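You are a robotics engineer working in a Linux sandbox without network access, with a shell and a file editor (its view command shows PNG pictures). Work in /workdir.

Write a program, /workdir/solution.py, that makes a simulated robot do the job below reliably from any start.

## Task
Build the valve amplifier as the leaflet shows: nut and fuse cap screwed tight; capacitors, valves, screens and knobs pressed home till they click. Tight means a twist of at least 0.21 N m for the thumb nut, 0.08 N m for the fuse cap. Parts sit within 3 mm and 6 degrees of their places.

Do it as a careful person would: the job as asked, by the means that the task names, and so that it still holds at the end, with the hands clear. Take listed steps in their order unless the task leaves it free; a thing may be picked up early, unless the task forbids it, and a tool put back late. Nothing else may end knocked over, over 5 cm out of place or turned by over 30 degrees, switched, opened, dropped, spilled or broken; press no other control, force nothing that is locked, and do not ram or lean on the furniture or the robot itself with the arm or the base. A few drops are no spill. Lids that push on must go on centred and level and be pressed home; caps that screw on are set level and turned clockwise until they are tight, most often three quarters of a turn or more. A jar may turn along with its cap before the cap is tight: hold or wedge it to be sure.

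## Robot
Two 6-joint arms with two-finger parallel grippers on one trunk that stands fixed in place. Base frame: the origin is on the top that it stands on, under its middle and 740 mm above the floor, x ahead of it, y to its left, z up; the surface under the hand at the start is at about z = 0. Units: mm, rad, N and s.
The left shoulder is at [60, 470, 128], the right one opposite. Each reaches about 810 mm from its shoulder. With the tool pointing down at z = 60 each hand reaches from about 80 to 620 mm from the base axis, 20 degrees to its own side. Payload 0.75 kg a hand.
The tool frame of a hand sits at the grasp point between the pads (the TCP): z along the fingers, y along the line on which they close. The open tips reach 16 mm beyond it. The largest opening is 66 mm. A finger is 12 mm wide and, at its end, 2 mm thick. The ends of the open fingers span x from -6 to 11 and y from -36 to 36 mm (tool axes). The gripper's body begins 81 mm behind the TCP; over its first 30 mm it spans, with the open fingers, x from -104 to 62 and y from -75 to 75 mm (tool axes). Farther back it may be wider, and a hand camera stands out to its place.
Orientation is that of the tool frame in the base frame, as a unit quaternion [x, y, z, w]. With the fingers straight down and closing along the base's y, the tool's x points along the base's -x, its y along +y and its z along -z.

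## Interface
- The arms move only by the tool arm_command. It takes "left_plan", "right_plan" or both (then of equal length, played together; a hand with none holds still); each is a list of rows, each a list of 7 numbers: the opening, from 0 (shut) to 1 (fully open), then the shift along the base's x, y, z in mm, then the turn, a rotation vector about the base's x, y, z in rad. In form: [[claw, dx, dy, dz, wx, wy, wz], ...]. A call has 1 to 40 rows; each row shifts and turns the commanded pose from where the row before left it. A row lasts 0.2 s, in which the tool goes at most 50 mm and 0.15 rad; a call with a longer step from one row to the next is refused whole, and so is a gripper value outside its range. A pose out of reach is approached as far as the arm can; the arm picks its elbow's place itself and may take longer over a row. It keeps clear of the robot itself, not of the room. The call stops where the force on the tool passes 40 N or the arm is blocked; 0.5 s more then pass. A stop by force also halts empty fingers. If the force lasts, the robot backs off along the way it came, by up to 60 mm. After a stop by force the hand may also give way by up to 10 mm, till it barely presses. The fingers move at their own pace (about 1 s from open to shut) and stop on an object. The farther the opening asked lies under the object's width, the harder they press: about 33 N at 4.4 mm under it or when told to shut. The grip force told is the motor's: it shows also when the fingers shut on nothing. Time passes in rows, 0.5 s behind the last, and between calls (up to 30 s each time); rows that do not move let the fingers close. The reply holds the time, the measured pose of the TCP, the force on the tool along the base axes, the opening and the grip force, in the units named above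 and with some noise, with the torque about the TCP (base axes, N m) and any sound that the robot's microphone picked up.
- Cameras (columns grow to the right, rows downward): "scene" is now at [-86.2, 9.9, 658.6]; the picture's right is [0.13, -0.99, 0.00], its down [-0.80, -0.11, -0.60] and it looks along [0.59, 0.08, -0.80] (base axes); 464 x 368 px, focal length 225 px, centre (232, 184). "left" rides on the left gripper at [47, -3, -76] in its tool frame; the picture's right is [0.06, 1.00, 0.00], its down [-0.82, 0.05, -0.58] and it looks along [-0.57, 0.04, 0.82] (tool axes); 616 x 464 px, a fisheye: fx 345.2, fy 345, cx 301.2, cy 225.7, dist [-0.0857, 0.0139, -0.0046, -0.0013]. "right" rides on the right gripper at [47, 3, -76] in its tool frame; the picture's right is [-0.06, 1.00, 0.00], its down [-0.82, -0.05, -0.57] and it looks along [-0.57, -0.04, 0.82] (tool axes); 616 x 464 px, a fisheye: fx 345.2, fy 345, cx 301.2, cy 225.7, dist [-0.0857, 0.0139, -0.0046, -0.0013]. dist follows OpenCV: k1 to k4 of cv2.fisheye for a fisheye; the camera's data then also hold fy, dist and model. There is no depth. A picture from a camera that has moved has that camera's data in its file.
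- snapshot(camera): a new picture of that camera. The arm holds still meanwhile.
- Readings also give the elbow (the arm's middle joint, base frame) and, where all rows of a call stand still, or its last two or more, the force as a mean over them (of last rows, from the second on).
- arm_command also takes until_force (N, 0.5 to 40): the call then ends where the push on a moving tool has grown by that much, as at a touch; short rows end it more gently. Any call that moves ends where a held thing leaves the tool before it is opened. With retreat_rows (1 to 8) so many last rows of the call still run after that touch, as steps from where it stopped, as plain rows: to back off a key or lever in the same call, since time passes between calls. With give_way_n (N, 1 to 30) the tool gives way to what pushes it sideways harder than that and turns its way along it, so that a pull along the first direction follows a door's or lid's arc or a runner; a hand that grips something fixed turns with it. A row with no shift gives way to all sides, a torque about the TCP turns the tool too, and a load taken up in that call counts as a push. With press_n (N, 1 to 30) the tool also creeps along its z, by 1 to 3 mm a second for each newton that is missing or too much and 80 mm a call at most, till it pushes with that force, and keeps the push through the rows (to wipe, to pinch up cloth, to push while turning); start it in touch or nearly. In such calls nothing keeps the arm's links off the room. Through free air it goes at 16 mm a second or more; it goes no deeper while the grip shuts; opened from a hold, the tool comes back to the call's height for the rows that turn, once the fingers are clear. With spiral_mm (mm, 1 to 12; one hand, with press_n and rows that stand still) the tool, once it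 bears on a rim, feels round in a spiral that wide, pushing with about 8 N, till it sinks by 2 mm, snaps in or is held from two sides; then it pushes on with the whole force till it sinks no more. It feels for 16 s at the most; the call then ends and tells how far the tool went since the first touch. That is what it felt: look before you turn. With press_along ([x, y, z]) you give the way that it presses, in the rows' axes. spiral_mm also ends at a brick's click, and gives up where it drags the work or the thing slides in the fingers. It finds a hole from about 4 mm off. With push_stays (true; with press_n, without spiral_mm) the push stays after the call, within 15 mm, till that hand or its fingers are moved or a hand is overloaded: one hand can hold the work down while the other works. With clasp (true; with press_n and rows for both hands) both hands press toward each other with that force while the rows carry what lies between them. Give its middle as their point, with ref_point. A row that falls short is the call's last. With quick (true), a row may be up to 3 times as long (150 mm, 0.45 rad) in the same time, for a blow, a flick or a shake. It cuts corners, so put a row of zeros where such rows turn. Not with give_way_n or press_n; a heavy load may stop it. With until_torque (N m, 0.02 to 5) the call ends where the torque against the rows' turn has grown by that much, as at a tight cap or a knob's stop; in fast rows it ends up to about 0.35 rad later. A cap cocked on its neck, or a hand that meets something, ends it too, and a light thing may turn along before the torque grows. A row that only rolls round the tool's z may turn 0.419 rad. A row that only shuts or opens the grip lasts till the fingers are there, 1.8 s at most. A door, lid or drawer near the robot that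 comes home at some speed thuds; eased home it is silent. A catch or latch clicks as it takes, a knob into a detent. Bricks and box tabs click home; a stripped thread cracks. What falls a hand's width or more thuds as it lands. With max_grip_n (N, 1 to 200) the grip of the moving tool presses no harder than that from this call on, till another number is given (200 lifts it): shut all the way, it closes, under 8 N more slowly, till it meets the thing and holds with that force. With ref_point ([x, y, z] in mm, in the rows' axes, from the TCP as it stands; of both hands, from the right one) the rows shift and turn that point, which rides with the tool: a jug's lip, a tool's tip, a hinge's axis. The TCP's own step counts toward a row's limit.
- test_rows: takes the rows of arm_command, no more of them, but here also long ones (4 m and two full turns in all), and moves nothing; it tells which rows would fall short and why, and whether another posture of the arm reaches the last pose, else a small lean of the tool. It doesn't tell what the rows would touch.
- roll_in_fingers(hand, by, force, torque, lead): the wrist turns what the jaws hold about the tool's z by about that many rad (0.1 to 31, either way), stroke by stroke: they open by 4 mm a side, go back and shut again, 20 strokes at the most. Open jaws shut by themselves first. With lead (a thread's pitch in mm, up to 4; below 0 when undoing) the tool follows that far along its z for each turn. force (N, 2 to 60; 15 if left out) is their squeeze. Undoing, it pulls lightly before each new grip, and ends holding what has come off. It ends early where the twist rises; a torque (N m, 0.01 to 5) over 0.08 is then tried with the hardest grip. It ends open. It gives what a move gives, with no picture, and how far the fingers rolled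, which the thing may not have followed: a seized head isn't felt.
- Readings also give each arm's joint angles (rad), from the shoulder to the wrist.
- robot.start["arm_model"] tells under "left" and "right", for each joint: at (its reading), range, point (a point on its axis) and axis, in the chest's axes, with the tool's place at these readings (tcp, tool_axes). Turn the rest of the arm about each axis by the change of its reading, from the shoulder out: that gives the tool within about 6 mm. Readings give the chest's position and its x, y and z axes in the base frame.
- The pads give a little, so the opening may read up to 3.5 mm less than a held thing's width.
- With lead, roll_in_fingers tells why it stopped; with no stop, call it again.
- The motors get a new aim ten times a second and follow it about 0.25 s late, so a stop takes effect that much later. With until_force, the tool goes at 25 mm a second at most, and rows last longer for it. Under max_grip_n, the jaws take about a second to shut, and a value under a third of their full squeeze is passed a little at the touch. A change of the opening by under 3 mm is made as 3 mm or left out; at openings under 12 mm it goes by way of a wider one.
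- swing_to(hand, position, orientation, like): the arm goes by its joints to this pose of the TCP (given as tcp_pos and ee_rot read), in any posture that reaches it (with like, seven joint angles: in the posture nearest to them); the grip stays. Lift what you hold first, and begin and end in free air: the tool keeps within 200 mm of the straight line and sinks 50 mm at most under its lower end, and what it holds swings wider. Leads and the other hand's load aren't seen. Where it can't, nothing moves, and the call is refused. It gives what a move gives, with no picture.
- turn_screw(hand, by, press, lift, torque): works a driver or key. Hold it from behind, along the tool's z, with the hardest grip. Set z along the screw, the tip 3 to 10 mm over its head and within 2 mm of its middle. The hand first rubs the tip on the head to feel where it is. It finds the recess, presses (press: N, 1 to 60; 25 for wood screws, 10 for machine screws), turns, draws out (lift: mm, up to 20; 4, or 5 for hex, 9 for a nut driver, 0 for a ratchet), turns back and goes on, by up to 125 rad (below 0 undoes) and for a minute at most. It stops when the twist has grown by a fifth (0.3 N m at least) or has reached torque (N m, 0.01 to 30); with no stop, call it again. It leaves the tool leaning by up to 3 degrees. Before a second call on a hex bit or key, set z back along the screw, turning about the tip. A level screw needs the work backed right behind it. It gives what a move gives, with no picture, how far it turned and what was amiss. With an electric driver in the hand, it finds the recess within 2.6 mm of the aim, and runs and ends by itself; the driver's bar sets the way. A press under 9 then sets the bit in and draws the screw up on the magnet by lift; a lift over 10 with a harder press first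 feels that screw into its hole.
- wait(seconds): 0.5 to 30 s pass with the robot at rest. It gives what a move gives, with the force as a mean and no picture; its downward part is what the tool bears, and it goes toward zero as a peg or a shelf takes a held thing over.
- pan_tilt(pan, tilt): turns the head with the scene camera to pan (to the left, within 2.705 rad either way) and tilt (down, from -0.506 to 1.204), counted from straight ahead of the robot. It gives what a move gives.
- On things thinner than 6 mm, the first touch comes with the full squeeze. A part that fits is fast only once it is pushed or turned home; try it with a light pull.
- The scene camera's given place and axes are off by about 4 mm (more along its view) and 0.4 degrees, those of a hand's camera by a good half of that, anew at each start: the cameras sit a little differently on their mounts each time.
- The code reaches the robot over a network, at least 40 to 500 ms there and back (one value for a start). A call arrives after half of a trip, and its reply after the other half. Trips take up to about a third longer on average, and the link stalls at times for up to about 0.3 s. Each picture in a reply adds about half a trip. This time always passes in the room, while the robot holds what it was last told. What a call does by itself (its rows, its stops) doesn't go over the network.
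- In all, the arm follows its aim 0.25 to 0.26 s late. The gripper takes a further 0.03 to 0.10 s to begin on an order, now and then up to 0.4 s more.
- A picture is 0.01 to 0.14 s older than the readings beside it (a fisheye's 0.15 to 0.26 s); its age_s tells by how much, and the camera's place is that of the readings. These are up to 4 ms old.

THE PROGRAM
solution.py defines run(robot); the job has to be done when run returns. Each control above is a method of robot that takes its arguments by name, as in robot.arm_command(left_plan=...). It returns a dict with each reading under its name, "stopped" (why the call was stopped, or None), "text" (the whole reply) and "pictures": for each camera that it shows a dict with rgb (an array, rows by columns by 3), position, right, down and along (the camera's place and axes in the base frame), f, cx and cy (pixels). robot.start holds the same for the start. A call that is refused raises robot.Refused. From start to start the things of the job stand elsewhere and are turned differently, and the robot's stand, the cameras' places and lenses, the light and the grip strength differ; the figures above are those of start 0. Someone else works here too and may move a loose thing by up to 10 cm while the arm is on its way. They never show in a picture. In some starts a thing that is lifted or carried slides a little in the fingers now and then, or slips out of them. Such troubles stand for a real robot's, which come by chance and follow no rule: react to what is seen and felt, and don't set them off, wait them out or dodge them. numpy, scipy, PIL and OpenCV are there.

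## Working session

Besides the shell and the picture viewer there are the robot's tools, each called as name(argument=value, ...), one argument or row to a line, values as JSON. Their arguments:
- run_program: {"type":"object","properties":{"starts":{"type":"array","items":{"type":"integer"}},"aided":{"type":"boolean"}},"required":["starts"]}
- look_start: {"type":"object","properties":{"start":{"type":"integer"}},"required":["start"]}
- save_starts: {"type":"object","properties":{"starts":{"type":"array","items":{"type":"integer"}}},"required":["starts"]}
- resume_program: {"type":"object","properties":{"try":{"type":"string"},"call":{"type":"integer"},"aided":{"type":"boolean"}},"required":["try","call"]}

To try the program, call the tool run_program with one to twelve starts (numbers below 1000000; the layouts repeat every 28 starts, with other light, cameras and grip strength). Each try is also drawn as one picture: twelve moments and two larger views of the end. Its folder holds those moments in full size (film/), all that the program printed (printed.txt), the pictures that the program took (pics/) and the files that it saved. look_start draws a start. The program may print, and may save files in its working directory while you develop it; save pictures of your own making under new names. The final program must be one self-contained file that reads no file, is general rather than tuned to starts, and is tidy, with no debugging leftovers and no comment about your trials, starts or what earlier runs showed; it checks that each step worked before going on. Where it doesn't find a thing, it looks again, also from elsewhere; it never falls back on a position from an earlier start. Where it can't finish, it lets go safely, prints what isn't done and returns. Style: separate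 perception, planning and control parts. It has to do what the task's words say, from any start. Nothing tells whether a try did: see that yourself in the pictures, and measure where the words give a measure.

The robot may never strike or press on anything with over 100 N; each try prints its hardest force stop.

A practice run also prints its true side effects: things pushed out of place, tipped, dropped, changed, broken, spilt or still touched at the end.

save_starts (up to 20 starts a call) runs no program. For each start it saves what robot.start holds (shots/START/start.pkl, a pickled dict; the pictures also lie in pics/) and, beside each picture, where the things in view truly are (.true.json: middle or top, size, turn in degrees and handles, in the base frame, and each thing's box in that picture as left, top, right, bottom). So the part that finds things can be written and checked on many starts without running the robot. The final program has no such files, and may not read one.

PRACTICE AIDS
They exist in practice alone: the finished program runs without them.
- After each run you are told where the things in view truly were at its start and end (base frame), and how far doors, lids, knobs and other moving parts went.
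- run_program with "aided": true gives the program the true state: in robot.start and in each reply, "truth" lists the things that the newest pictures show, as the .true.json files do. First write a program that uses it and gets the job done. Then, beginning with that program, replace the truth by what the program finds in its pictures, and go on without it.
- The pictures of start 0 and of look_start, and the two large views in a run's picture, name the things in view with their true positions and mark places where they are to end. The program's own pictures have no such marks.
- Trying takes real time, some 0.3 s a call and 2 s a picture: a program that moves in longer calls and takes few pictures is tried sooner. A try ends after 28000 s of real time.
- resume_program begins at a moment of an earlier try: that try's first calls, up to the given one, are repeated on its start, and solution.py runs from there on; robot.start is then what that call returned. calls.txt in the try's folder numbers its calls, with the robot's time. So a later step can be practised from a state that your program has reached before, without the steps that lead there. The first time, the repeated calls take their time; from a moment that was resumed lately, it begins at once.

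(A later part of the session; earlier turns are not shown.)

```bash
cd /workdir/dev/src; cat 20_pictures.py 22_chassis.py
```

```text
# =====================================================================================================
# Perception: pictures
# =====================================================================================================

FINGER_EDGES = np.array([[[9.0, 3.4, 13.5], [16.0, 17.6, -21.0]],       # front; y counts from the gripping face
                         [[7.0, -0.1, 15.7], [0.5, -0.1, 15.8]],        # tip
                         [[-2.5, 0.2, 12.3], [-22.0, 5.35, -45.0]]])    # back
FINGER_OUTLINE = np.array([[8.6, -0.1, 15.7], [-1.3, -0.1, 15.8], [-12.8, 2.9, -18.0], [-24.3, 5.9, -51.7],
                           [-30.0, 3.0, -80.0], [10.0, 45.0, -80.0], [30.0, 36.0, -51.0], [29.5, 20.0, -49.5],
                           [16.0, 17.6, -21.0], [8.6, 2.5, 15.7]])


class Picture:
    """A camera's picture, with the camera's pose in the base frame as well as it is known."""

    def __init__(self, data, place):
        self.rgb = np.ascontiguousarray(data["rgb"], np.uint8)
        self.place = place
        self.taken = self.looks = None
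        self.focal = np.array([data["f"], data.get("fy", data["f"])], float)
        self.centre = np.array([data["cx"], data["cy"]], float)
        self.lens = np.array(data["dist"], float) if data.get("model") == "fisheye" else None
        self.smooth = cv2.GaussianBlur(self.rgb.astype(np.float32), (0, 0), 0.8) + 8
        self.blocked = np.zeros(self.rgb.shape[:2], np.uint8)
        if self.lens is not None:
            self.blocked[:] = 1
            cv2.circle(self.blocked, tuple(self.centre.astype(int)), int(0.885 * self.focal[0]), 0, -1)

    @property
    def eye(self):
        return self.place[:3, 3]

    @cached_property
    def margin(self):
        """The blocked pixels, with those near them and near the border."""
        return cv2.dilate(self.blocked, np.ones((41, 41)), borderType=cv2.BORDER_CONSTANT, borderValue=1)

    def bent(self, angle):
        a, k = angle * angle, self.lens
        return angle * (1 + a * (k[0] + a * (k[1] + a * (k[2] + a * k[3]))))

    def pixels(self, local):
        """Where points given in the camera's axes show."""
        if self.lens is None:
            return local[..., :2] / np.maximum(local[..., 2:], 1e-3) * self.focal + self.centre
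        off = np.hypot(local[..., 0], local[..., 1]) + 1e-9
        angle = np.arctan2(off, local[..., 2])
        radius = self.bent(np.minimum(angle, 1.2)) + np.maximum(angle - 1.2, 0)
        return local[..., :2] * (radius / off)[..., None] * self.focal + self.centre

    def project(self, points, place=None):
        place = self.place if place is None else place
        return self.pixels((points - place[:3, 3]) @ place[:3, :3])

    def rays(self, pixels):
        flat = (np.asarray(pixels, float) - self.centre) / self.focal
        if self.lens is None:
            return unit(np.concatenate([flat, np.ones_like(flat[..., :1])], -1)) @ self.place[:3, :3].T
        radius = np.linalg.norm(flat, axis=-1, keepdims=True) + 1e-12
        angles = np.linspace(0, 1.25, 500)
        angle = np.interp(radius, self.bent(angles), angles)
        return np.concatenate([flat * np.sin(angle) / radius, np.cos(angle)], -1) @ self.place[:3, :3].T

    def on_level(self, pixels, height):
        """The points at that height which the pixels show."""
        rays = self.rays(pixels)
        return self.eye + rays * (height - self.eye[2]) / np.minimum(rays[..., 2:], -0.02)

    def sees(self, points, blocked=None):
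        return sample(self.blocked if blocked is None else blocked, self.project(points), 1) == 0

    def block_fingers(self, tool, gap):
        for side in (-1, 1):
            ring = (FINGER_OUTLINE + [0, gap / 2, 0]) * [1, side, 1]
            dense = np.concatenate([np.linspace(a, b, 6) for a, b in zip(ring, np.roll(ring, -1, 0))])
            outline = np.round(self.project(carry(tool, dense))).astype(np.int32)
            cv2.fillPoly(self.blocked, [outline], 1)
            cv2.polylines(self.blocked, [outline], True, 1, 5)


def sample(image, pixels, outside=0):
    """The image's values at pixel positions of any shape."""
    flat = np.asarray(pixels, np.float32).reshape(-1, 2)
    count = len(flat)
    rows = np.zeros((count // 1024 + 1, 1024, 2), np.float32)
    rows.reshape(-1, 2)[:count] = flat
    kind = cv2.INTER_NEAREST if image.dtype == np.uint8 else cv2.INTER_LINEAR
    values = cv2.remap(image, rows, None, kind, borderValue=(outside,) * 4)
    return values.reshape((-1,) + image.shape[2:])[:count].reshape(pixels.shape[:-1] + image.shape[2:])


class Scan:
    """Short lines across the edges that a model predicts, on which the real edges are looked for."""

    STEP = 0.25

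    def __init__(self, pixels, along, towards, reach, blocked):
        across = unit(np.stack([-along[:, 1], along[:, 0]], 1))
        self.across = across * np.where((across * towards).sum(1) < 0, -1, 1)[:, None]
        self.pixels = pixels
        self.offsets = np.arange(-reach, reach + 0.01, self.STEP)
        self.free = sample(blocked, self.line(0), 1) == 0

    def line(self, shift):
        return self.pixels[:, None] + (self.offsets + shift)[None, :, None] * self.across[:, None]

    def rise(self, image, width=0.75):
        return sample(image, self.line(width)) - sample(image, self.line(-width))

    def ridge(self, image):
        return sample(image, self.line(0)) - (sample(image, self.line(-2)) + sample(image, self.line(2))) / 2

    def peaks(self, response, least):
        """The best place on each line, and whether it is a clear peak in free view."""
        best = np.where(self.free, response, -np.inf).argmax(1)
        rows, inner = np.arange(len(best)), np.clip(best, 1, len(self.offsets) - 2)
        good = (best == inner) & (response[rows, best] > least) & self.free[rows, inner - 1] & self.free[rows, inner + 1]
        return self.pixels + self.offsets[best][:, None] * self.across, good


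def robust_fit(misses, start, spread, tolerance, rounds=4):
    """Minimises misses(x), in pixels and with outliers, near x = 0; returns x and the data's information."""
    x = np.array(start, float)
    for _ in range(rounds):
        miss = misses(x)
        slopes = np.array([(misses(x + d) - miss) / d.sum() for d in np.diag(np.minimum(spread, 1) * 1e-3)])
        weighted = slopes / (1 + (miss / tolerance) ** 2) / tolerance ** 2
        information = weighted @ slopes.T
        x -= np.linalg.solve(information + np.diag(spread ** -2.0), weighted @ miss + x / spread ** 2)
    return x, information


def camera_seat(pictures, mount):
    """Where a hand's camera truly sits, from the outline of the open fingers in several of its pictures."""
    stack = np.array([p.smooth.max(-1) / np.median(p.smooth.max(-1)) for p in pictures])
    image, picture = stack.mean(0).astype(np.float32), pictures[0]
    points, along, outward = [], [], []
    for side in (-1, 1):
        for (a, b), out in zip(FINGER_EDGES, ([1, 0, 0], [0, -1, 0], [0, -1, 0])):
            count = 8 if np.linalg.norm(b - a) < 10 else 16
            points += list((np.linspace(a, b, count) + [0, MAX_GAP / 2, 0]) * [1, side, 1])
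            along += [unit(b - a) * [1, side, 1]] * count
            outward += [np.array(out) * [1, side, 1]] * count
    points, along, outward = np.array(points), np.array(along), np.array(outward)
    shift, spread = np.zeros(6), np.array([2.0] * 3 + [0.002] * 3)
    for reach in (26, 14, 7, 4, 2):
        place = nudged(mount, shift)
        pixels = picture.project(points, place)
        scan = Scan(pixels, picture.project(points + 0.1 * along, place) - pixels,
                    picture.project(points + 0.1 * outward, place) - pixels, reach, np.zeros_like(picture.blocked))
        found, good = scan.peaks(scan.rise(image), 0.03)
        shift, _ = robust_fit(lambda x: ((picture.project(points, nudged(mount, x)) - found) * scan.across).sum(1)[good],
                              shift, spread, max(0.5, reach / 4))
    return nudged(mount, shift) if good.mean() > 0.5 else None


def climb(score, guesses, spread, rounds=4, count=480):
    """Random search: keeps the best guesses and scatters new ones ever closer around them."""
    random = np.random.default_rng(0)
    for _ in range(rounds):
        best = guesses[np.argsort(-score(guesses))[:3 + count // 50]]
        guesses = np.r_[best, np.resize(best, (count, len(spread))) + random.normal(size=(count, len(spread))) * spread]
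        spread = spread * 0.45
    scores = score(guesses)
    return guesses[scores.argmax()], scores.max()


# =====================================================================================================
# Perception: the chassis, which is also the target that the arms are calibrated on
# =====================================================================================================

class ChassisMarks:
    """The chassis's outline, pad, rings and dial dots as short edge pieces, in the chassis frame."""

    BORDER, RING_EDGE, THIN_RING, DOT = range(4)

    def __init__(self):
        rows = []
        hx, hy = DECK_HALF[0] - 0.6, DECK_HALF[1] - 0.6
        for s in (-1, 1):
            rows += [([x, s * hy, DECK], [0, s, 0], self.BORDER, "edge") for x in np.arange(-156, 157, 6.0)]
            rows += [([s * hx, y, DECK], [s, 0, 0], self.BORDER, "edge") for y in np.arange(-96, 97, 6.0)]
        for n in (heading(a) for a in np.arange(24) * math.pi / 12):
            rows.append((np.r_[BOLT, DECK] + PAD_RADIUS * n, -n, self.BORDER, "BOLT"))
            for name, (x, y, inner, outer) in VALVE_RINGS.items():
                rows.append((np.array([x, y, DECK + RIM]) + inner * n, n, self.RING_EDGE, name))
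                rows.append((np.array([x, y, DECK + RIM]) + outer * n, -n, self.RING_EDGE, name))
            for name, (x, y, radius) in CLIP_RINGS.items():
                rows.append((np.array([x, y, DECK + RIM]) + radius * n, n, self.THIN_RING, name))
        for x, y in DIALS.values():
            for angle in np.radians(np.linspace(-45, 225, 11)):
                place = np.array([x, y, DECK]) + DIAL_RADIUS * heading(angle)
                rows += [(place, n, self.DOT, "dial") for n in ([1, 0, 0], [0, 1, 0])]
        self.points, self.normals = (np.array([row[i] for row in rows], float) for i in (0, 1))
        self.kinds, self.owners = (np.array([row[i] for row in rows]) for i in (2, 3))


MARKS = ChassisMarks()


def blueness(picture):
    return np.log(picture.smooth[..., 2] / picture.smooth[..., 0])


def chassis_likeness(picture, blur):
    """A function that scores many camera poses (chassis frame) by how well the chassis would fit the picture."""
    free = 1 - picture.blocked.astype(np.float32)
    blue = cv2.GaussianBlur(np.clip(blueness(picture) * 5, -1, 1) * free, (0, 0), blur)
    light = np.log(picture.smooth.mean(-1))
    size = 2 * int(5 * blur) + 3
    spots = np.clip(light - cv2.medianBlur(np.uint8(light * 40), size) / 40, 0, 0.6).astype(np.float32)
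    spots *= free * (cv2.blur(blue, (size, size)) > 0.2)
    spots = cv2.GaussianBlur(spots, (0, 0), blur) - cv2.GaussianBlur(spots, (0, 0), 4 * blur)
    edge, rings = np.flatnonzero(MARKS.owners == "edge")[::3], np.flatnonzero(np.isin(MARKS.kinds, (1, 2)))[::5]
    points = np.r_[MARKS.points[edge] - 5 * MARKS.normals[edge], MARKS.points[edge] + 5 * MARKS.normals[edge],
                   MARKS.points[rings]]

    def score(rots, eyes):
        pixels = picture.pixels((points[None] - eyes[:, None]) @ rots)
        sides = sample(blue, pixels[:, :2 * len(edge)])
        return (sides[:, :len(edge)].sum(1) - sides[:, len(edge):].sum(1)
                + 10 * sample(spots, pixels[:, 2 * len(edge):]).sum(1))
    return score


def find_chassis(picture):
    """The chassis frame from a picture of the whole table, or None."""
    likeness = chassis_likeness(picture, 1.0)

    def score(guesses):
        back = Rotation.from_rotvec(-guesses[:, 2:] * UP).as_matrix()
        eyes = picture.eye - np.c_[guesses[:, :2], np.zeros(len(guesses))]
        return likeness(back @ picture.place[:3, :3], np.einsum("nij,nj->ni", back, eyes))

    grid = np.stack(np.meshgrid(np.arange(60, 620, 4.0), np.arange(-450, 550, 4.0), [DECK], indexing="ij"), -1)[:, :, 0]
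    blue = (sample(blueness(picture), picture.project(grid), -1) > 0.12).astype(np.float32)
    middle = grid[np.unravel_index(cv2.GaussianBlur(blue, (0, 0), 20).argmax(), blue.shape)][:2]
    random = np.random.default_rng(0)
    guesses = np.c_[middle + random.normal(size=(6000, 2)) * 22, random.uniform(0, math.pi, 6000)]
    first, _ = climb(score, guesses, np.array([8, 8, 0.06]))
    results = [climb(score, (first + [0, 0, half])[None], np.array([3, 3, 0.02])) for half in (0, math.pi)]
    (x, y, yaw), value = max(results, key=lambda result: result[1])
    return pose(rotation(UP * yaw), [x, y, 0]) if value > 45 else None


def search_chassis(picture, camera):
    """The camera's pose in the chassis frame from a guess that may be many degrees off."""
    likeness = chassis_likeness(picture, 3.0)

    def score(guesses):
        return likeness(Rotation.from_rotvec(guesses[:, :3]).as_matrix() @ camera[:3, :3],
                        camera[:3, 3] + guesses[:, 3:] * camera[:3, 2])

    spread = np.array([0.08, 0.08, 0.08, 8.0])
    best, _ = climb(score, np.random.default_rng(0).normal(size=(3000, 4)) * spread, 0.4 * spread)
    return nudged(camera, np.r_[best[3] * camera[:3, 2], best[:3]])


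def track_chassis(picture, camera, blocked, hidden, reaches, spread):
    """Refines the camera's pose in the chassis frame on the chassis's edges.

    Returns the pose, its information matrix and the share of the marks in view that fit it.
    """
    keep = ~np.isin(MARKS.owners, list(hidden))
    points, normals, kinds = MARKS.points[keep], MARKS.normals[keep], MARKS.kinds[keep]
    blue, light = blueness(picture), picture.smooth.mean(-1)
    step, information, fitting, expected = np.zeros(6), np.zeros((6, 6)), 0, 0
    for reach in reaches:
        place = nudged(camera, step)
        pixels = picture.project(points, place)
        towards = picture.project(points + 0.1 * normals, place) - pixels
        scan = Scan(pixels, picture.project(points + 0.1 * np.cross(normals, UP), place) - pixels, towards, reach, blocked)
        facing = (unit(place[:3, 3] - points) * normals).sum(1)
        usable = scan.free.all(1) & (np.linalg.norm(towards, axis=1) > 0.05) & ((kinds != MARKS.RING_EDGE) | (facing > -0.03))
        if usable.sum() < 25:
            return camera, information, 0.0
        level = np.median(sample(light, pixels[usable]))
        response = np.select([kinds[:, None] == MARKS.BORDER, kinds[:, None] == MARKS.RING_EDGE],
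                             [-3 * scan.rise(blue, 0.5), scan.rise(light, 0.5) / level], scan.ridge(light) / level)
        found, good = scan.peaks(response, 0.1)
        good &= usable

        def misses(x):
            return ((picture.project(points[good], nudged(camera, x)) - found[good]) * scan.across[good]).sum(1)

        if good.sum() < 20:
            return camera, information, 0.0
        step, information = robust_fit(misses, step, spread, max(0.5, reach / 4), 3)
        fitting, expected = (np.abs(misses(step)) < 0.8).sum(), usable.sum()
    return nudged(camera, step), information, fitting / expected


class Calibration:
    """The arms' joint errors and the chassis's place, fitted to every sighting of the chassis so far."""

    PER_ARM = 22
    SPREAD = np.array([0.06] * 6 + [0.006] * 4 + [0.008] * 6 + [1.0] * 3 + [0.003] * 3)
    USUAL = np.array([1.0, 0.3, 1.3, 0.0, 1.5, 0.0])
    UNMODELLED = np.array([0.5] * 3 + [0.0022] * 3)

    def __init__(self):
        self.arms = {side: Kinematics(side) for side in SIDES}
        self.mounts = {side: pose(rotation(np.radians(turn)), place) for side, (turn, place) in CAMERA_MOUNTS.items()}
        self.errors = {side: np.zeros(self.PER_ARM) for side in SIDES}
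        self.chassis_guesses, self.chassis_places, self.sightings = [], [], []
        self.covariance = None

    @property
    def chassis(self):
        return self.chassis_frame(self.chassis_places[-1])

    @staticmethod
    def chassis_frame(place):
        return pose(rotation(UP * place[2]), [place[0], place[1], 0])

    def new_chassis_place(self, frame):
        place = np.array([frame[0, 3], frame[1, 3], math.atan2(frame[1, 0], frame[0, 0])])
        self.chassis_guesses.append(place)
        self.chassis_places.append(place.copy())

    def error_terms(self, side, q):
        """How each fitted number turns the joints at this posture: zero offsets, sag, scale."""
        torques = self.arms[side].weight_torques(*self.arms[side].chain(q))
        return np.c_[np.eye(6), np.diag(torques)[:, 1:5], np.diag(q - self.USUAL)]

    def true_joints(self, side, read):
        return read + self.error_terms(side, read) @ self.errors[side][:16]

    def read_joints(self, side, true):
        read = true
        for _ in range(2):
            read = read + true - self.true_joints(side, read)
        return read

    def mount(self, side):
        return nudged(self.mounts[side], self.errors[side][16:] * [0, 0, 0, 1, 1, 1])

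    def tool(self, side, read):
        return self.arms[side].forward(self.true_joints(side, read))

    def add(self, side, read, camera, information):
        """Takes in one sighting: the camera's pose in the chassis frame at these joint readings."""
        noise = np.linalg.inv(0.25 * information + 1e-6 * np.eye(6)) + np.diag(self.UNMODELLED ** 2)
        self.sightings.append((side, read, self.error_terms(side, read), camera, np.linalg.inv(noise),
                               len(self.chassis_places) - 1))
        for _ in range(3 if len(self.sightings) < 12 else 1):
            self.refit()

    def camera_slopes(self, side, read, terms):
        """The camera's fitted pose, and how it shifts and turns with each of that arm's numbers."""
        tool, points, axes = self.arms[side].chain(read + terms @ self.errors[side][:16])
        camera = tool @ nudged(self.mounts[side], self.errors[side][16:])
        joints = np.r_[np.cross(axes, camera[:3, 3] - points).T, axes.T] @ terms
        return camera, np.c_[joints, np.kron(np.eye(2), tool[:3, :3])]

    def worth(self, side, read):
        """How much a sighting at this posture would tell."""
        slopes = self.camera_slopes(side, read, self.error_terms(side, read))[1] / self.UNMODELLED[:, None]
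        own = slice(self.PER_ARM * SIDES.index(side), self.PER_ARM * (SIDES.index(side) + 1))
        return np.linalg.slogdet(np.eye(6) + slopes @ self.covariance[own, own] @ slopes.T / 2)[1]

    def refit(self):
        n = self.PER_ARM
        spread = np.r_[self.SPREAD, self.SPREAD, np.tile([8.0, 8.0, 0.03], len(self.chassis_places))]
        normal = np.diag(spread ** -2.0)
        pull = -normal @ np.r_[self.errors["left"], self.errors["right"],
                               (np.array(self.chassis_places) - self.chassis_guesses).ravel()]
        for side, read, terms, seen, weight, epoch in self.sightings:
            slopes, first, column = np.zeros((6, len(spread))), n * SIDES.index(side), 2 * n + 3 * epoch
            camera, slopes[:, first:first + n] = self.camera_slopes(side, read, terms)
            chassis = self.chassis_frame(self.chassis_places[epoch])
            slopes[0, column] = slopes[1, column + 1] = -1
            slopes[:, column + 2] = -np.r_[np.cross(UP, camera[:3, 3] - chassis[:3, 3]), UP]
            slopes = np.kron(np.eye(2), chassis[:3, :3].T) @ slopes
            miss = step_between(inverse(chassis) @ camera, seen)
            trust = 1.0 if len(self.sightings) < 8 else 1 / (1 + miss @ weight @ miss / 40)
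            normal += trust * slopes.T @ weight @ slopes
            pull += trust * slopes.T @ weight @ miss
        self.covariance = np.linalg.inv(normal)
        change = self.covariance @ pull
        for i, side in enumerate(SIDES):
            self.errors[side] += change[n * i:n * i + n]
        for i, place in enumerate(self.chassis_places):
            place += change[2 * n + 3 * i:2 * n + 3 * i + 3]
```

```bash
cd /workdir/dev/src; cat 24_table.py 26_parts.py
```

```text
# =====================================================================================================
# Perception: the leaflet and the bare table
# =====================================================================================================

def find_leaflet(picture, chassis):
    """The frame of the leaflet's lower edge (x towards its back), which stands behind the chassis."""
    width, height = LEAFLET_SIZE
    across, up = np.linspace(-width / 2, width / 2, 30), np.linspace(0, height, 20)
    border = np.array([(y, h, 0, s) for y in across for h, s in ((0, -1), (height, 1))]
                      + [(s * width / 2, h, s, 0) for h in up for s in (-1, 1)])
    flat = np.r_[border[:, :2] - 5 * border[:, 2:], border[:, :2] + 7 * border[:, 2:]]
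    points = np.c_[flat[:, 1] * math.sin(LEAFLET_LEAN), flat[:, 0], flat[:, 1] * math.cos(LEAFLET_LEAN)]
    white = np.log(cv2.dilate(picture.smooth.min(-1), np.ones((2, 2))))

    def score(guesses):
        turned = points @ Rotation.from_rotvec(-guesses[:, 2:] * UP).as_matrix()
        sides = sample(white, picture.project(turned + np.c_[guesses[:, :2], np.zeros(len(guesses))][:, None]))
        return np.clip(sides[:, :len(border)] - sides[:, len(border):], -0.3, 0.3).sum(1)

    middle = np.array([530.0, chassis[1, 3], 0.0])
    guesses = middle + np.random.default_rng(0).uniform(-1, 1, (8000, 3)) * [130, 220, 0.2]
    (x, y, yaw), _ = climb(score, guesses, np.array([8, 12, 0.03]))
    return pose(rotation(UP * yaw), [x, y, 0])


# =====================================================================================================
# Perception: the parts
# =====================================================================================================

def tones(picture):
    """Each pixel's warmth, greenness and lightness, counted from those of the wood around it."""
    r, g, b = np.moveaxis(np.log(picture.smooth), -1, 0)
    values = np.dstack([r - b, g - (r + b) / 2, g])
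    small = values[::8, ::8]
    wood = (np.abs(small[..., 0] - 0.7) < 0.35) & (np.abs(small[..., 1] - 0.06) < 0.15) & (small[..., 2] > 3.7)
    wood &= picture.blocked[::8, ::8] == 0
    usual = np.median(small[wood], 0) if wood.sum() > 25 else np.array([0.65, 0.05, 4.8])
    wood &= np.abs(small[..., 0] - usual[0] + 0.3 * np.maximum(small[..., 2] - usual[2], 0)) < 0.17
    sums = cv2.GaussianBlur(np.dstack([(small - usual) * wood[..., None], wood]).astype(np.float32), (0, 0), 4)
    local = (usual + sums[..., :3] / (sums[..., 3:] + 0.03)).astype(np.float32)
    return values - cv2.resize(local, values.shape[1::-1])


def looks_of(picture):
    """For each look, an image that runs from -1 (unlike it) to 1 (like it); 0 where the view is blocked."""
    if picture.looks is None:
        warm, green, light = np.moveaxis(tones(picture), -1, 0)
        tests = {WOOD: ((0.17 - np.abs(warm)) * 10, (0.08 - np.abs(green)) * 20, (light + 0.8) * 4),
                 BLUE: ((-0.255 - green - 0.15 * warm) * 9, (-0.4 - warm) * 4),
                 GREEN: ((green - 0.15) * 7, (-0.05 - warm) * 4),
                 RED: ((-0.17 - green) * 7, (warm + 0.3) * 4),
                 ORANGE: ((warm - 0.25 + 0.6 * np.clip(light, 0, 1)) * 3.5, (0.17 - green) * 12, (green + 0.15) * 10),
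                 YELLOW: ((green + 0.08 * np.clip(warm, 0, 1) - 0.13 + 0.1 * np.clip(light, 0, 1)) * 9,
                          (warm + 0.8 * np.clip(light, 0, 1) + 0.05) * 4),
                 GREY: ((-0.23 - warm) * 5, (light + 1.5 * np.minimum(warm + 0.55, 0) + 0.33) * 4, (0.08 - green) * 12,
                        (green + 0.17) * 15),
                 DARK: ((-0.66 - light - 0.8 * warm) * 3, (warm - light + 0.27) * 4, (0.1 - green) * 10, (green + 0.17) * 15)}
        picture.looks = np.zeros((GLASS + 1,) + warm.shape, np.float32)
        for look, margins in tests.items():
            picture.looks[look] = np.clip(np.min(margins, 0), -1, 1)
        picture.looks[SMOKY] = np.maximum(picture.looks[DARK], np.minimum(picture.looks[GREY], 0.9 - 2.5 * np.clip(light, 0.1, 0.7)))
        picture.looks[MIRROR] = -np.maximum(np.maximum(picture.looks[BLUE], 0.5 * picture.looks[DARK]), 0)
        picture.looks[:, picture.blocked > 0] = 0
    return picture.looks


def cast(kind, feet, axes, eye, rays, grown=0.0):
    """For each pose (foot, axis) of a part and each ray, the look that the ray meets; -1 where it passes by."""
    offsets, axes, rays = (np.asarray(v, np.float32) for v in (eye - feet, axes, rays))
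    start, climb_rate = (offsets * axes).sum(1)[:, None], axes @ rays.T
    climb_rate[np.abs(climb_rate) < 1e-5] = 1e-5
    a = np.maximum(1 - climb_rate ** 2, 1e-6)
    b = offsets @ rays.T - climb_rate * start
    spare = b * b - a * ((offsets ** 2).sum(1)[:, None] - start ** 2)
    nearest, met = np.full(a.shape, np.inf, np.float32), np.full(a.shape, -1, np.int8)
    for low, high, radius, look in kind.pieces:
        root = np.sqrt(np.maximum(spare + a * (radius + grown) ** 2, 0))
        ends = (low - grown - start) / climb_rate, (high + grown - start) / climb_rate
        wall, face = (-b - root) / a, np.minimum(*ends)
        enter = np.maximum(wall, face)
        hit = (enter < np.minimum((root - b) / a, np.maximum(*ends))) & (enter < nearest)
        if look == GLASS:
            met[hit & (met < 0)] = GLASS
            continue
        if look == METAL:
            outward = offsets[:, 2:] + enter * rays[:, 2] - (start + enter * climb_rate) * axes[:, 2:]
            upward = rays[:, 2] + 2 * np.where(wall > face, root * outward / radius ** 2, -climb_rate * axes[:, 2:])
            look = np.where(upward > 0.05, GREY, MIRROR)
        nearest, met = np.where(hit, enter, nearest), np.where(hit, look, met).astype(np.int8)
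    return met


class Patch:
    """The rays of a picture through a ball, with the looks that they show."""

    def __init__(self, picture, middle, radius, count):
        self.eye = picture.eye
        across, up = square_to(unit(middle - self.eye))
        index = np.arange(count) + 0.5
        distance = np.linalg.norm(middle - self.eye)
        reach = radius * distance / math.sqrt(max(distance ** 2 - radius ** 2, 0.3 * distance ** 2)) * np.sqrt(index / count)
        points = middle + (reach * np.cos(2.39996 * index))[:, None] * across + (reach * np.sin(2.39996 * index))[:, None] * up
        self.rays = unit(points - self.eye)
        pixels = picture.project(points)
        self.free = sample(picture.blocked, pixels, 1) == 0
        self.looks = np.array([sample(image, pixels) for image in looks_of(picture)] + [np.zeros(count)])

    def scores(self, kind, feet, axes):
        met = cast(kind, feet, axes, self.eye, self.rays)
        return self.looks[met, np.arange(len(self.rays))].sum(1)

    def judge(self, kind, foot, axis):
        """How well a part at this pose fits (1 at best), and how much of it is in view."""
        met, grown = (cast(kind, foot[None], axis[None], self.eye, self.rays, size)[0] for size in (0, 1.5))
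        around = (cast(kind, foot[None], axis[None], self.eye, self.rays, 6)[0] >= 0) & (grown < 0) & self.free
        values = self.looks[met, np.arange(len(met))]
        groups = [values[(met == look) & self.free] for look in range(BLUE, MIRROR)]
        weights = np.sqrt([len(group) for group in groups])
        if not weights.any() or not around.any():
            return 0.0, 0.0
        inside = sum(weight * group.mean() for weight, group in zip(weights, groups) if weight) / weights.sum()
        spill = (self.looks[kind.key, around] > 0).mean()
        return float(inside + values[met >= MIRROR].sum() / (met >= 0).sum() - 1.5 * spill), float(self.free[met >= 0].mean())


def resting(kind, state, guesses, level=0.0):
    """Feet and axes for rows of (x, y, heading) of a part's middle."""
    if state == LYING:
        axes = np.c_[np.cos(guesses[:, 2]), np.sin(guesses[:, 2]), np.zeros(len(guesses))]
    else:
        axes = np.tile(UP if state == STANDING else -UP, (len(guesses), 1))
    height = level + (kind.radius if state == LYING else kind.height / 2)
    return np.c_[guesses[:, :2], np.full(len(guesses), height)] - axes * kind.height / 2, axes


@dataclass
class Find:
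    """A part's pose as one picture shows it."""

    kind: Kind
    foot: np.ndarray
    axis: np.ndarray
    fit: float = 0.0
    view: float = 0.0
    way_round: float = 0.0

    @property
    def middle(self):
        return self.foot + self.axis * self.kind.height / 2

    @property
    def state(self):
        return STANDING if self.axis[2] > 0.7 else UPSIDE_DOWN if self.axis[2] < -0.7 else LYING


def fit_resting(picture, kind, state, middle, heading_guess, doubt, level=0.0, rays=500):
    """Fits a part that rests on a level, near a guess of its middle and of its heading (None: any)."""
    size = math.hypot(kind.radius, kind.height / 2)
    turn = 0.0 if state != LYING else doubt / 40
    guesses = np.random.default_rng(0).normal(size=(400 if heading_guess is None else 80, 3)) * [doubt, doubt, turn] / 2
    guesses[:, :2] += middle[:2]
    guesses[:, 2] += np.linspace(0, 2 * math.pi, len(guesses)) if heading_guess is None else heading_guess
    middle = np.r_[middle[:2], level + (kind.radius if state == LYING else kind.height / 2)]
    for count, spread in ((400, doubt / 3), (rays, doubt / 16 + 0.4)):
        patch = Patch(picture, middle, size + 3 * spread + 6, count)
        best, value = climb(lambda g: patch.scores(kind, *resting(kind, state, g, level)), guesses,
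                            np.array([spread, spread, spread / 25]), 3, 60)
        guesses, middle[:2] = best[None], best[:2]
    feet, axes = resting(kind, state, np.array([best, best + [0, 0, math.pi]]), level)
    lead = np.subtract(*patch.scores(kind, feet, axes))
    index = int(lead < 0)
    return Find(kind, feet[index], axes[index], *patch.judge(kind, feet[index], axes[index]), abs(lead) / max(value, 1))


def seeds(picture, look, room):
    """Pixels in the middle of patches of a look that lie on the wood, with each patch's half width in mm."""
    looks = looks_of(picture)
    image = cv2.GaussianBlur(np.maximum(looks[look], 0), (0, 0), 1.5)
    depth = cv2.distanceTransform((image > 0.2).astype(np.uint8), cv2.DIST_L2, 3) + image
    rows, columns = np.nonzero((depth >= cv2.dilate(depth, np.ones((21, 21)))) & (image > 0.3))
    order = np.argsort(-depth[rows, columns])
    pixels = np.c_[columns, rows][order].astype(float)
    spots = picture.on_level(pixels, 15.0)
    distance = np.linalg.norm(spots - picture.eye, axis=1)
    ring = spots[:, None] + 50 * np.array([heading(a) for a in np.arange(16) * math.pi / 8])
    wood = sample(looks[WOOD], picture.project(ring)) * (room.from_furniture(ring) > 10)
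    good = (wood.sum(1) > 0.5) & (distance < 450) & room.in_work_area(spots) & ~room.hidden(picture.eye, spots)
    return zip(pixels[good], (depth[rows, columns][order] * distance / picture.focal[0])[good])


def find_loose(picture, room, kinds, any_state=False):
    """Every part of these kinds that the picture seems to show on the table."""
    finds = []
    for look in sorted({kind.key for kind in kinds}, key=lambda look: (look == GREY, look)):
        for pixel, half_width in seeds(picture, look, room):
            ray = picture.rays(pixel)[None]
            if any(f.fit > 0.4 and cast(f.kind, f.foot[None], f.axis[None], picture.eye, ray, 2)[0, 0] >= 0 for f in finds):
                continue
            for kind in (kind for kind in kinds if kind.key == look):
                size = max(radius for *_, radius, shown in kind.pieces if shown in (look, METAL, DARK))
                if not 0.3 * size < half_width < 1.35 * size + 2:
                    continue
                for state in (STANDING, LYING, UPSIDE_DOWN) if any_state else (kind.usually,):
                    start = picture.on_level(pixel, kind.radius if state == LYING else 0.8 * kind.height)
                    find = fit_resting(picture, kind, state, start, None if state == LYING else 0.0,
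                                       8 + kind.height / 3 if state == LYING else 4 + size / 2)
                    if find.fit > 0.15 and find.view > 0.6:
                        finds.append(find)
    return finds


def overlap(a, b):
    """How deep two parts would lie in each other."""
    cores = [p.middle + np.linspace(-1, 1, 5)[:, None] * p.axis * max(p.kind.height / 2 - p.kind.radius, 0) for p in (a, b)]
    apart = np.linalg.norm((cores[0][:, None] - cores[1])[..., :2], axis=-1).min()
    return a.kind.radius + b.kind.radius - apart


def confirm(find, pictures, room):
    """Fits a find in all pictures that show its place; returns it averaged, with the sum of their support as its fit."""
    fits, weights = [], []
    for picture in pictures:
        distance = np.linalg.norm(find.middle - picture.eye)
        if distance < 480 and picture.sees(find.middle[None])[0] and not room.hidden(picture.eye, find.middle[None])[0]:
            fits.append(fit_resting(picture, find.kind, find.state, find.middle, math.atan2(find.axis[1], find.axis[0]), 6))
            weights.append((fits[-1].view * 250 / max(distance, 200)) ** 3)
    support = np.array([f.fit for f in fits]) * weights
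    if not (support > 0).any():
        return Find(find.kind, find.foot, find.axis)
    trust = np.maximum(support, 0) ** 2
    signs = np.sign([f.axis @ find.axis for f in fits])
    way_round = (signs * [f.way_round for f in fits]) @ np.maximum(support, 0)
    axis = unit((trust * signs) @ [f.axis for f in fits]) * (-1 if way_round < 0 else 1)
    middle = trust @ [f.middle for f in fits] / trust.sum()
    return Find(find.kind, middle - axis * find.kind.height / 2, axis, support.sum() / (sum(weights) + 0.3), 1.0, abs(way_round))


def take_stock(pictures, room, wanted, known=(), any_state=False):
    """The best finds in the pictures for the wanted numbers of each kind, apart from the known parts."""
    candidates = []
    for find in sorted((f for p in pictures for f in find_loose(p, room, wanted, any_state)), key=lambda f: -f.fit):
        if not any(c.kind is find.kind and c.state == find.state and np.linalg.norm(c.middle - find.middle) < 10 for c in candidates):
            candidates.append(find)
    chosen = []
    for find in sorted((confirm(c, pictures, room) for c in candidates), key=lambda f: -f.fit):
        lacking = sum(c.kind is find.kind for c in chosen) < wanted[find.kind]
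        if lacking and find.fit > 0.15 and all(overlap(find, other) < 8 for other in (*chosen, *known)):
            chosen.append(find)
    return chosen
```

```bash
cd /workdir/dev/src; cat 30_room.py 40_hand.py
```

```text
# =====================================================================================================
# Planning: clearance, paths and views
# =====================================================================================================

FINGER_BALLS = np.array([(x, y, z, r) for xs, y, z, r in (
    ((0.3, 7.0), 1.3, 14.4, 1.5), ((-1.0, 7.0), 2.6, 8.0, 2.6), ((-3.0, 7.5), 4.3, 0.0, 4.0), ((-5.0, 8.0), 6.8, -10.0, 6.0),
    ((-7.0, 8.0), 10.5, -24.0, 8.5), ((-10.0, 9.0), 15.0, -40.0, 12.0), ((-15.0, 15.0), 18.0, -60.0, 15.0)) for x in xs])
BODY_BALLS = np.array([(x, y, -91.0, 19.0) for x in (-14, 9) for y in (-60, -30, 0, 30, 60)]
                      + [(50, 0, -83, 13), (33, 0, -86, 10), (-86, -10, -117, 26), (-86, 10, -117, 26), (-50, 0, -120, 22),
                         (-5, 0, -125, 35), (-5, 0, -170, 40), (0, 0, -205, 42)])
NO_BALLS = np.zeros((0, 4))


def hand_balls(gap, load=NO_BALLS):
    """Balls (centre, radius) in the tool frame that fill the hand and what it holds."""
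    finger = FINGER_BALLS + [0, gap / 2, 0, 0]
    return np.r_[finger, finger * [1, -1, 1, 1], BODY_BALLS, load]


def corner_distance(sideways, lengthways):
    """The signed distance from a prism, given those from its outline and from its ends."""
    return np.hypot(np.maximum(sideways, 0), np.maximum(lengthways, 0)) + np.minimum(np.maximum(sideways, lengthways), 0)


class Room:
    """What the arms have to keep clear of."""

    CELL = 5.0
    CORNER = np.array([-100.0, -900.0])
    CLUTTER_HEIGHT = 95.0
    ROBOT_POSTS = [(0, 0, 58, 700), (60, 470, 105, 25), (60, 470, 70, 150), (60, -470, 105, 25), (60, -470, 70, 150)]

    def __init__(self, calibration, leaflet):
        self.calibration, self.leaflet = calibration, leaflet
        self.parts = []
        steps = np.meshgrid(np.arange(180), np.arange(380), [0], indexing="ij")
        self.cells = np.stack(steps, -1)[:, :, 0] * self.CELL + np.r_[self.CORNER, 0]
        self.to_clutter = np.full(self.cells.shape[:2], -50.0, np.float32)

    def cylinders(self, without=None):
        """Rows of middle, axis, radius and half height for the robot's posts, the chassis's fittings and the parts."""
        fittings = ([(*BOLT, 3, BOLT_TOP), (*FUSE_HOLDER, 7, HOLDER_TOP)] + [(*at, 3, SHAFT_TOP) for at in DIALS.values()]
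                    + [(x, y, r + 1, DECK + RIM) for x, y, *_, r in (*VALVE_RINGS.values(), *CLIP_RINGS.values())])
        rows = [(x, y, top / 2, *UP, r, top / 2) for x, y, r, top in self.ROBOT_POSTS]
        rows += [(*carry(self.calibration.chassis, [x, y, top / 2]), *UP, r, top / 2) for x, y, r, top in fittings]
        rows += [row for part in self.parts if part is not without for row in part.cylinders()]
        return np.array(rows)

    def from_furniture(self, points):
        """Distances from the chassis's box and the leaflet's wedge."""
        box = np.abs(carry(inverse(self.calibration.chassis), points)) - [*DECK_HALF, DECK]
        x, y, z = np.moveaxis(carry(inverse(self.leaflet), points), -1, 0)
        face = np.maximum(z * math.sin(LEAFLET_LEAN) - x * math.cos(LEAFLET_LEAN), z - LEAFLET_SIZE[1] * math.cos(LEAFLET_LEAN))
        return np.minimum(corner_distance(corner_distance(box[..., 0], box[..., 1]), box[..., 2]),
                          corner_distance(np.abs(y) - LEAFLET_SIZE[0] / 2, face))

    def from_clutter(self, points):
        sideways = sample(self.to_clutter, ((points[..., :2] - self.CORNER) / self.CELL)[..., ::-1], -50)
        return corner_distance(sideways, points[..., 2] - self.CLUTTER_HEIGHT)

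    def distances(self, points, cylinders):
        """How far points lie from the nearest thing that stands on the table."""
        flat = points.reshape(-1, 3)
        middles, axes = cylinders[:, :3], cylinders[:, 3:6]
        along = flat @ axes.T - (middles * axes).sum(1)
        squared = (flat ** 2).sum(1)[:, None] - 2 * flat @ middles.T + (middles ** 2).sum(1) - along ** 2
        near = corner_distance(np.sqrt(np.maximum(squared, 0)) - cylinders[:, 6], np.abs(along) - cylinders[:, 7]).min(1)
        return np.minimum(np.minimum(near, self.from_furniture(flat)), self.from_clutter(flat)).reshape(points.shape[:-1])

    def clearances(self, tools, balls, cylinders):
        """For each tool pose and each ball, its clearance from things and its height over the table."""
        centres = balls[:, :3] @ np.swapaxes(tools[..., :3, :3], -1, -2) + tools[..., None, :3, 3]
        return self.distances(centres, cylinders) - balls[:, 3], centres[..., 2] - balls[:, 3]

    def least_clearance(self, tools, balls, cylinders):
        return np.minimum(*self.clearances(tools, balls, cylinders)).min(-1)

    def in_work_area(self, points):
        """Which points lie over the part of the table where this job's things can be."""
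        free = [np.hypot(points[..., 0] - x, points[..., 1] - y) > radius for x, y, radius, _ in self.ROBOT_POSTS]
        return (np.all(free, 0) & (np.abs(points[..., 0] - 360) < 360) & (self.from_furniture(points) > 0)
                & (np.abs(carry(inverse(self.leaflet), points)[..., 1]) < 570))

    def hidden(self, eye, points):
        """Which points the chassis or the leaflet hide from an eye."""
        steps = unit(eye - points)[..., None, :] * np.array([8, 20, 35, 50, 80, 130])[:, None]
        return (self.from_furniture(points[..., None, :] + steps) < 0).any(-1)


def posture(arm, tool):
    """Joint angles for a tool pose that leave some room to every limit and to a straight wrist or elbow; else None."""
    q = arm.solve(tool)
    if q is None or (q < arm.LOW + 0.17).any() or (q > arm.HIGH - [0.17, 0.1, 0.1, 0.17, 0.12, 0.17]).any():
        return None
    wrist = tool[:3, 3] - arm.HAND * tool[:3, 2] - arm.shoulder
    return q if q[4] > 0.35 and q[2] > 0.5 and math.hypot(wrist[0], wrist[1]) > 110 else None


def travel_time(start, end):
    """Roughly how many seconds a move between two postures takes."""
    change = np.abs(end - start)
    return np.maximum(2.0 * change[..., :3].max(-1), 1.4 * change[..., 3:].max(-1))


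def transit(room, arm, start, end, balls, without=None, margin=22.0):
    """Postures that lead from one to another, with the arm raised no more than needed to keep clear on the way."""
    share = np.linspace(0, 1, 5 + int(6 * travel_time(start, end)))
    cylinders, best = room.cylinders(without), None
    for lift, ramp in [(0.0, 1)] + [(lift, ramp) for lift in (0.08, 0.16, 0.25, 0.35, 0.5, 0.7) for ramp in (0.3, 0.1)]:
        hump = np.sin(np.clip(np.minimum(share, 1 - share) / ramp, 0, 1) * math.pi / 2)
        progress = np.clip(1.2 * share - 0.1, 0, 1) if ramp == 0.1 else share
        path = start + progress[:, None] * (end - start) + hump[:, None] * lift * np.array([0, -1, 0.3, 0, 0.4, 0])
        path = np.clip(path, np.minimum(arm.LOW + 0.1, np.minimum(start, end)), np.maximum(arm.HIGH - 0.1, np.maximum(start, end)))
        tools = np.array([arm.forward(q) for q in path])
        clear = room.least_clearance(tools, balls, cylinders)
        from_ends = [np.linalg.norm(tools[:, :3, 3] - tools[i, :3, 3], axis=1) for i in (0, -1)]
        wanted = np.minimum(margin, np.minimum(clear[0] + 0.2 * from_ends[0], clear[-1] + 0.2 * from_ends[1]) - 2)
        lack = (wanted - clear).max()
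        if best is None or lack < best[0] - 1:
            best = lack, path
        if lack <= 0:
            break
    return best[1][1:]


class ViewPlanner:
    """Picks the hand-camera views that tell most about the arms' errors or about the unseen table."""

    def __init__(self, room, side, template):
        self.room, self.side, self.template = room, side, template
        arm, mount = room.calibration.arms[side], room.calibration.mount(side)
        random = np.random.default_rng(0)
        views = []
        for _ in range(3500):
            out = random.uniform(-1.55, 0.5) * arm.sign
            lean = heading(random.uniform(0, 2 * math.pi)) * random.uniform(0, 0.85)
            tool = pose(rotation(lean) @ hand_turn(out + math.pi + random.uniform(-2.2, 2.2)),
                        arm.shoulder * [1, 1, 0] + heading(out) * random.uniform(170, 640) + UP * random.uniform(160, 250))
            q = posture(arm, tool)
            x, y, z = carry(inverse(room.leaflet), tool[:3, 3])
            if q is not None and abs(y) < 560 and x < z * math.tan(LEAFLET_LEAN) - 110:
                views.append((q, tool))
        self.postures, tools = (np.array(column) for column in zip(*views))
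        self.clear = room.least_clearance(tools, hand_balls(MAX_GAP), room.cylinders())
        self.cameras = tools @ mount
        self.unused = np.ones(len(tools), bool)

    def sight(self, points, farthest):
        """Which views see which points from near and steeply enough."""
        rays = points - self.cameras[:, None, :3, 3]
        distance = np.linalg.norm(rays, axis=-1)
        free = sample(self.template.margin, self.template.pixels(rays @ self.cameras[:, :3, :3]), 1) == 0
        return free & (distance < farthest) & (rays[..., 2] < -0.55 * distance)

    def choose(self, gains, now, least_clear):
        value = np.where(self.unused & (self.clear > least_clear), gains / (4 + travel_time(now, self.postures)), -1)
        index = value.argmax()
        self.unused[index] = False
        return index if value[index] > 0 else None

    def for_calibration(self, now):
        model = self.room.calibration
        rings = MARKS.points[MARKS.kinds != MARKS.BORDER][::12]
        share = self.sight(carry(model.chassis, np.r_[rings, MARKS.points[MARKS.owners == "edge"][::5]]), 520).mean(1)
        if sum(sighting[0] == self.side for sighting in model.sightings) < 2:
            return self.choose(share ** 4 * (share > 0.2), now, 55)
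        gains = np.zeros(len(share))
        for i in np.flatnonzero(share > min(0.4, 0.6 * share.max())):
            gains[i] = model.worth(self.side, self.postures[i]) ** 2
        return self.choose(gains, now, 35)

    def coverage(self, points):
        """Which views show which points of the table well."""
        sight = self.sight(points, 400)
        views, spots = np.nonzero(sight & (self.room.from_furniture(points) < 90))
        sight[views, spots] = ~self.room.hidden(self.cameras[views, :3, 3], points[spots])
        return sight


# =====================================================================================================
# Control: one hand
# =====================================================================================================

class Hand:
    """Moves one arm in calibrated coordinates and keeps its latest readings."""

    ROW_SHIFT, ROW_TURN = 45.0, 0.14

    def __init__(self, rig, side):
        self.rig, self.side = rig, side
        self.model = rig.calibration
        self.arm = self.model.arms[side]
        self.take_readings(rig.robot.start)
        self.aim = self.read_pose
        self.claw = 1.0

    def take_readings(self, reply):
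        side = self.side
        self.joints = np.array(reply[side + "_joint angles"], float)[[0, 1, 3, 4, 5, 6]]
        self.read_pose = self.arm.forward(self.joints)
        self.force = np.array(reply[side + "_ft_force"], float)
        self.moment = np.array(reply[side + "_moment"], float)
        self.gap = float(reply[side + "_finger_gap"])

    @property
    def tool(self):
        """The true pose of the tool."""
        return self.model.tool(self.side, self.joints)

    @property
    def posture(self):
        return self.model.true_joints(self.side, self.joints)

    def as_read(self, tool):
        """What the readings would tell with the tool truly at this pose."""
        joints = self.arm.solve(tool)
        if joints is None:
            return tool @ inverse(self.tool) @ self.read_pose
        return self.arm.forward(self.model.read_joints(self.side, joints))

    def rows_through(self, poses, pace=1.0):
        """Rows of even length that lead the commanded pose through these poses, given as read."""
        poses = [self.aim, *poses]
        steps = np.array([step_between(a, b) for a, b in zip(poses, poses[1:])])
        lengths = np.maximum(np.linalg.norm(steps[:, :3], axis=1) / self.ROW_SHIFT,
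                             np.linalg.norm(steps[:, 3:], axis=1) / self.ROW_TURN) / pace + 1e-9
        ends = np.cumsum(lengths)
        rows, here = [], self.aim
        for mark in np.linspace(0, ends[-1], math.ceil(ends[-1]) + 1)[1:]:
            i = min(np.searchsorted(ends, mark), len(steps) - 1)
            there = nudged(poses[i], steps[i] * (1 - (ends[i] - mark) / lengths[i]))
            rows.append(np.r_[self.claw, step_between(here, there)])
            here = there
        return rows

    def still(self, count):
        return [np.r_[self.claw, np.zeros(6)]] * count

    def send(self, rows, **options):
        """Plays the rows; the reply tells of the last call that they took."""
        while True:
            now, rows = rows[:40], rows[40:]
            reply = self.rig.call("arm_command", **{self.side + "_plan": [[float(v) for v in row] for row in now]}, **options)
            for row in now:
                self.aim = nudged(self.aim, row[1:])
            if reply["stopped"] or "out of reach" in reply["text"] or "press_n" in options:
                self.aim = self.read_pose
                return reply
            if not rows:
                return reply

    def move(self, *tools, pace=1.0, rest=0, **options):
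        return self.send(self.rows_through([self.as_read(tool) for tool in tools], pace) + self.still(rest), **options)

    def travel(self, goal, *then, rest=0, load=NO_BALLS, without=None):
        """Goes to a posture on a clear path, then straight through further tool poses."""
        path = transit(self.rig.room, self.arm, self.posture, goal, hand_balls(self.gap, load), without)
        poses = [self.arm.forward(self.model.read_joints(self.side, q)) for q in path]
        return self.send(self.rows_through(poses + [self.as_read(tool) for tool in then]) + self.still(rest))

    @property
    def parking(self):
        return pose(hand_turn(math.pi), self.arm.shoulder + [220, 0, 130])

    def park(self):
        if np.linalg.norm(self.tool[:3, 3] - self.parking[:3, 3]) > 40:
            self.travel(self.arm.solve(self.parking))

    def look(self):
        picture = Picture(self.rig.call("snapshot", camera=self.side)["pictures"][self.side], np.eye(4))
        picture.taken = self.side, self.joints, self.gap
        self.rig.place(picture)
        return picture


class Rig:
    """The robot: its calibration, its hands and its head."""

    def __init__(self, robot):
        self.robot = robot
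        self.calibration = Calibration()
        self.room = None
        self.hands = {side: Hand(self, side) for side in SIDES}

    def call(self, control, **arguments):
        reply = getattr(self.robot, control)(**arguments)
        for side, hand in self.hands.items():
            if side + "_tcp_pos" in reply:
                hand.take_readings(reply)
        return reply

    def place(self, picture):
        """Gives a hand camera's picture its pose by the present calibration."""
        side, joints, gap = picture.taken
        tool = self.calibration.tool(side, joints)
        picture.place = tool @ self.calibration.mount(side)
        picture.block_fingers(tool, gap)

    def overview(self):
        data = self.call("snapshot", camera="scene")["pictures"]["scene"]
        u, _, v = np.linalg.svd(np.column_stack([data["right"], data["down"], data["along"]]))
        return Picture(data, pose(u @ v, data["position"]))
```

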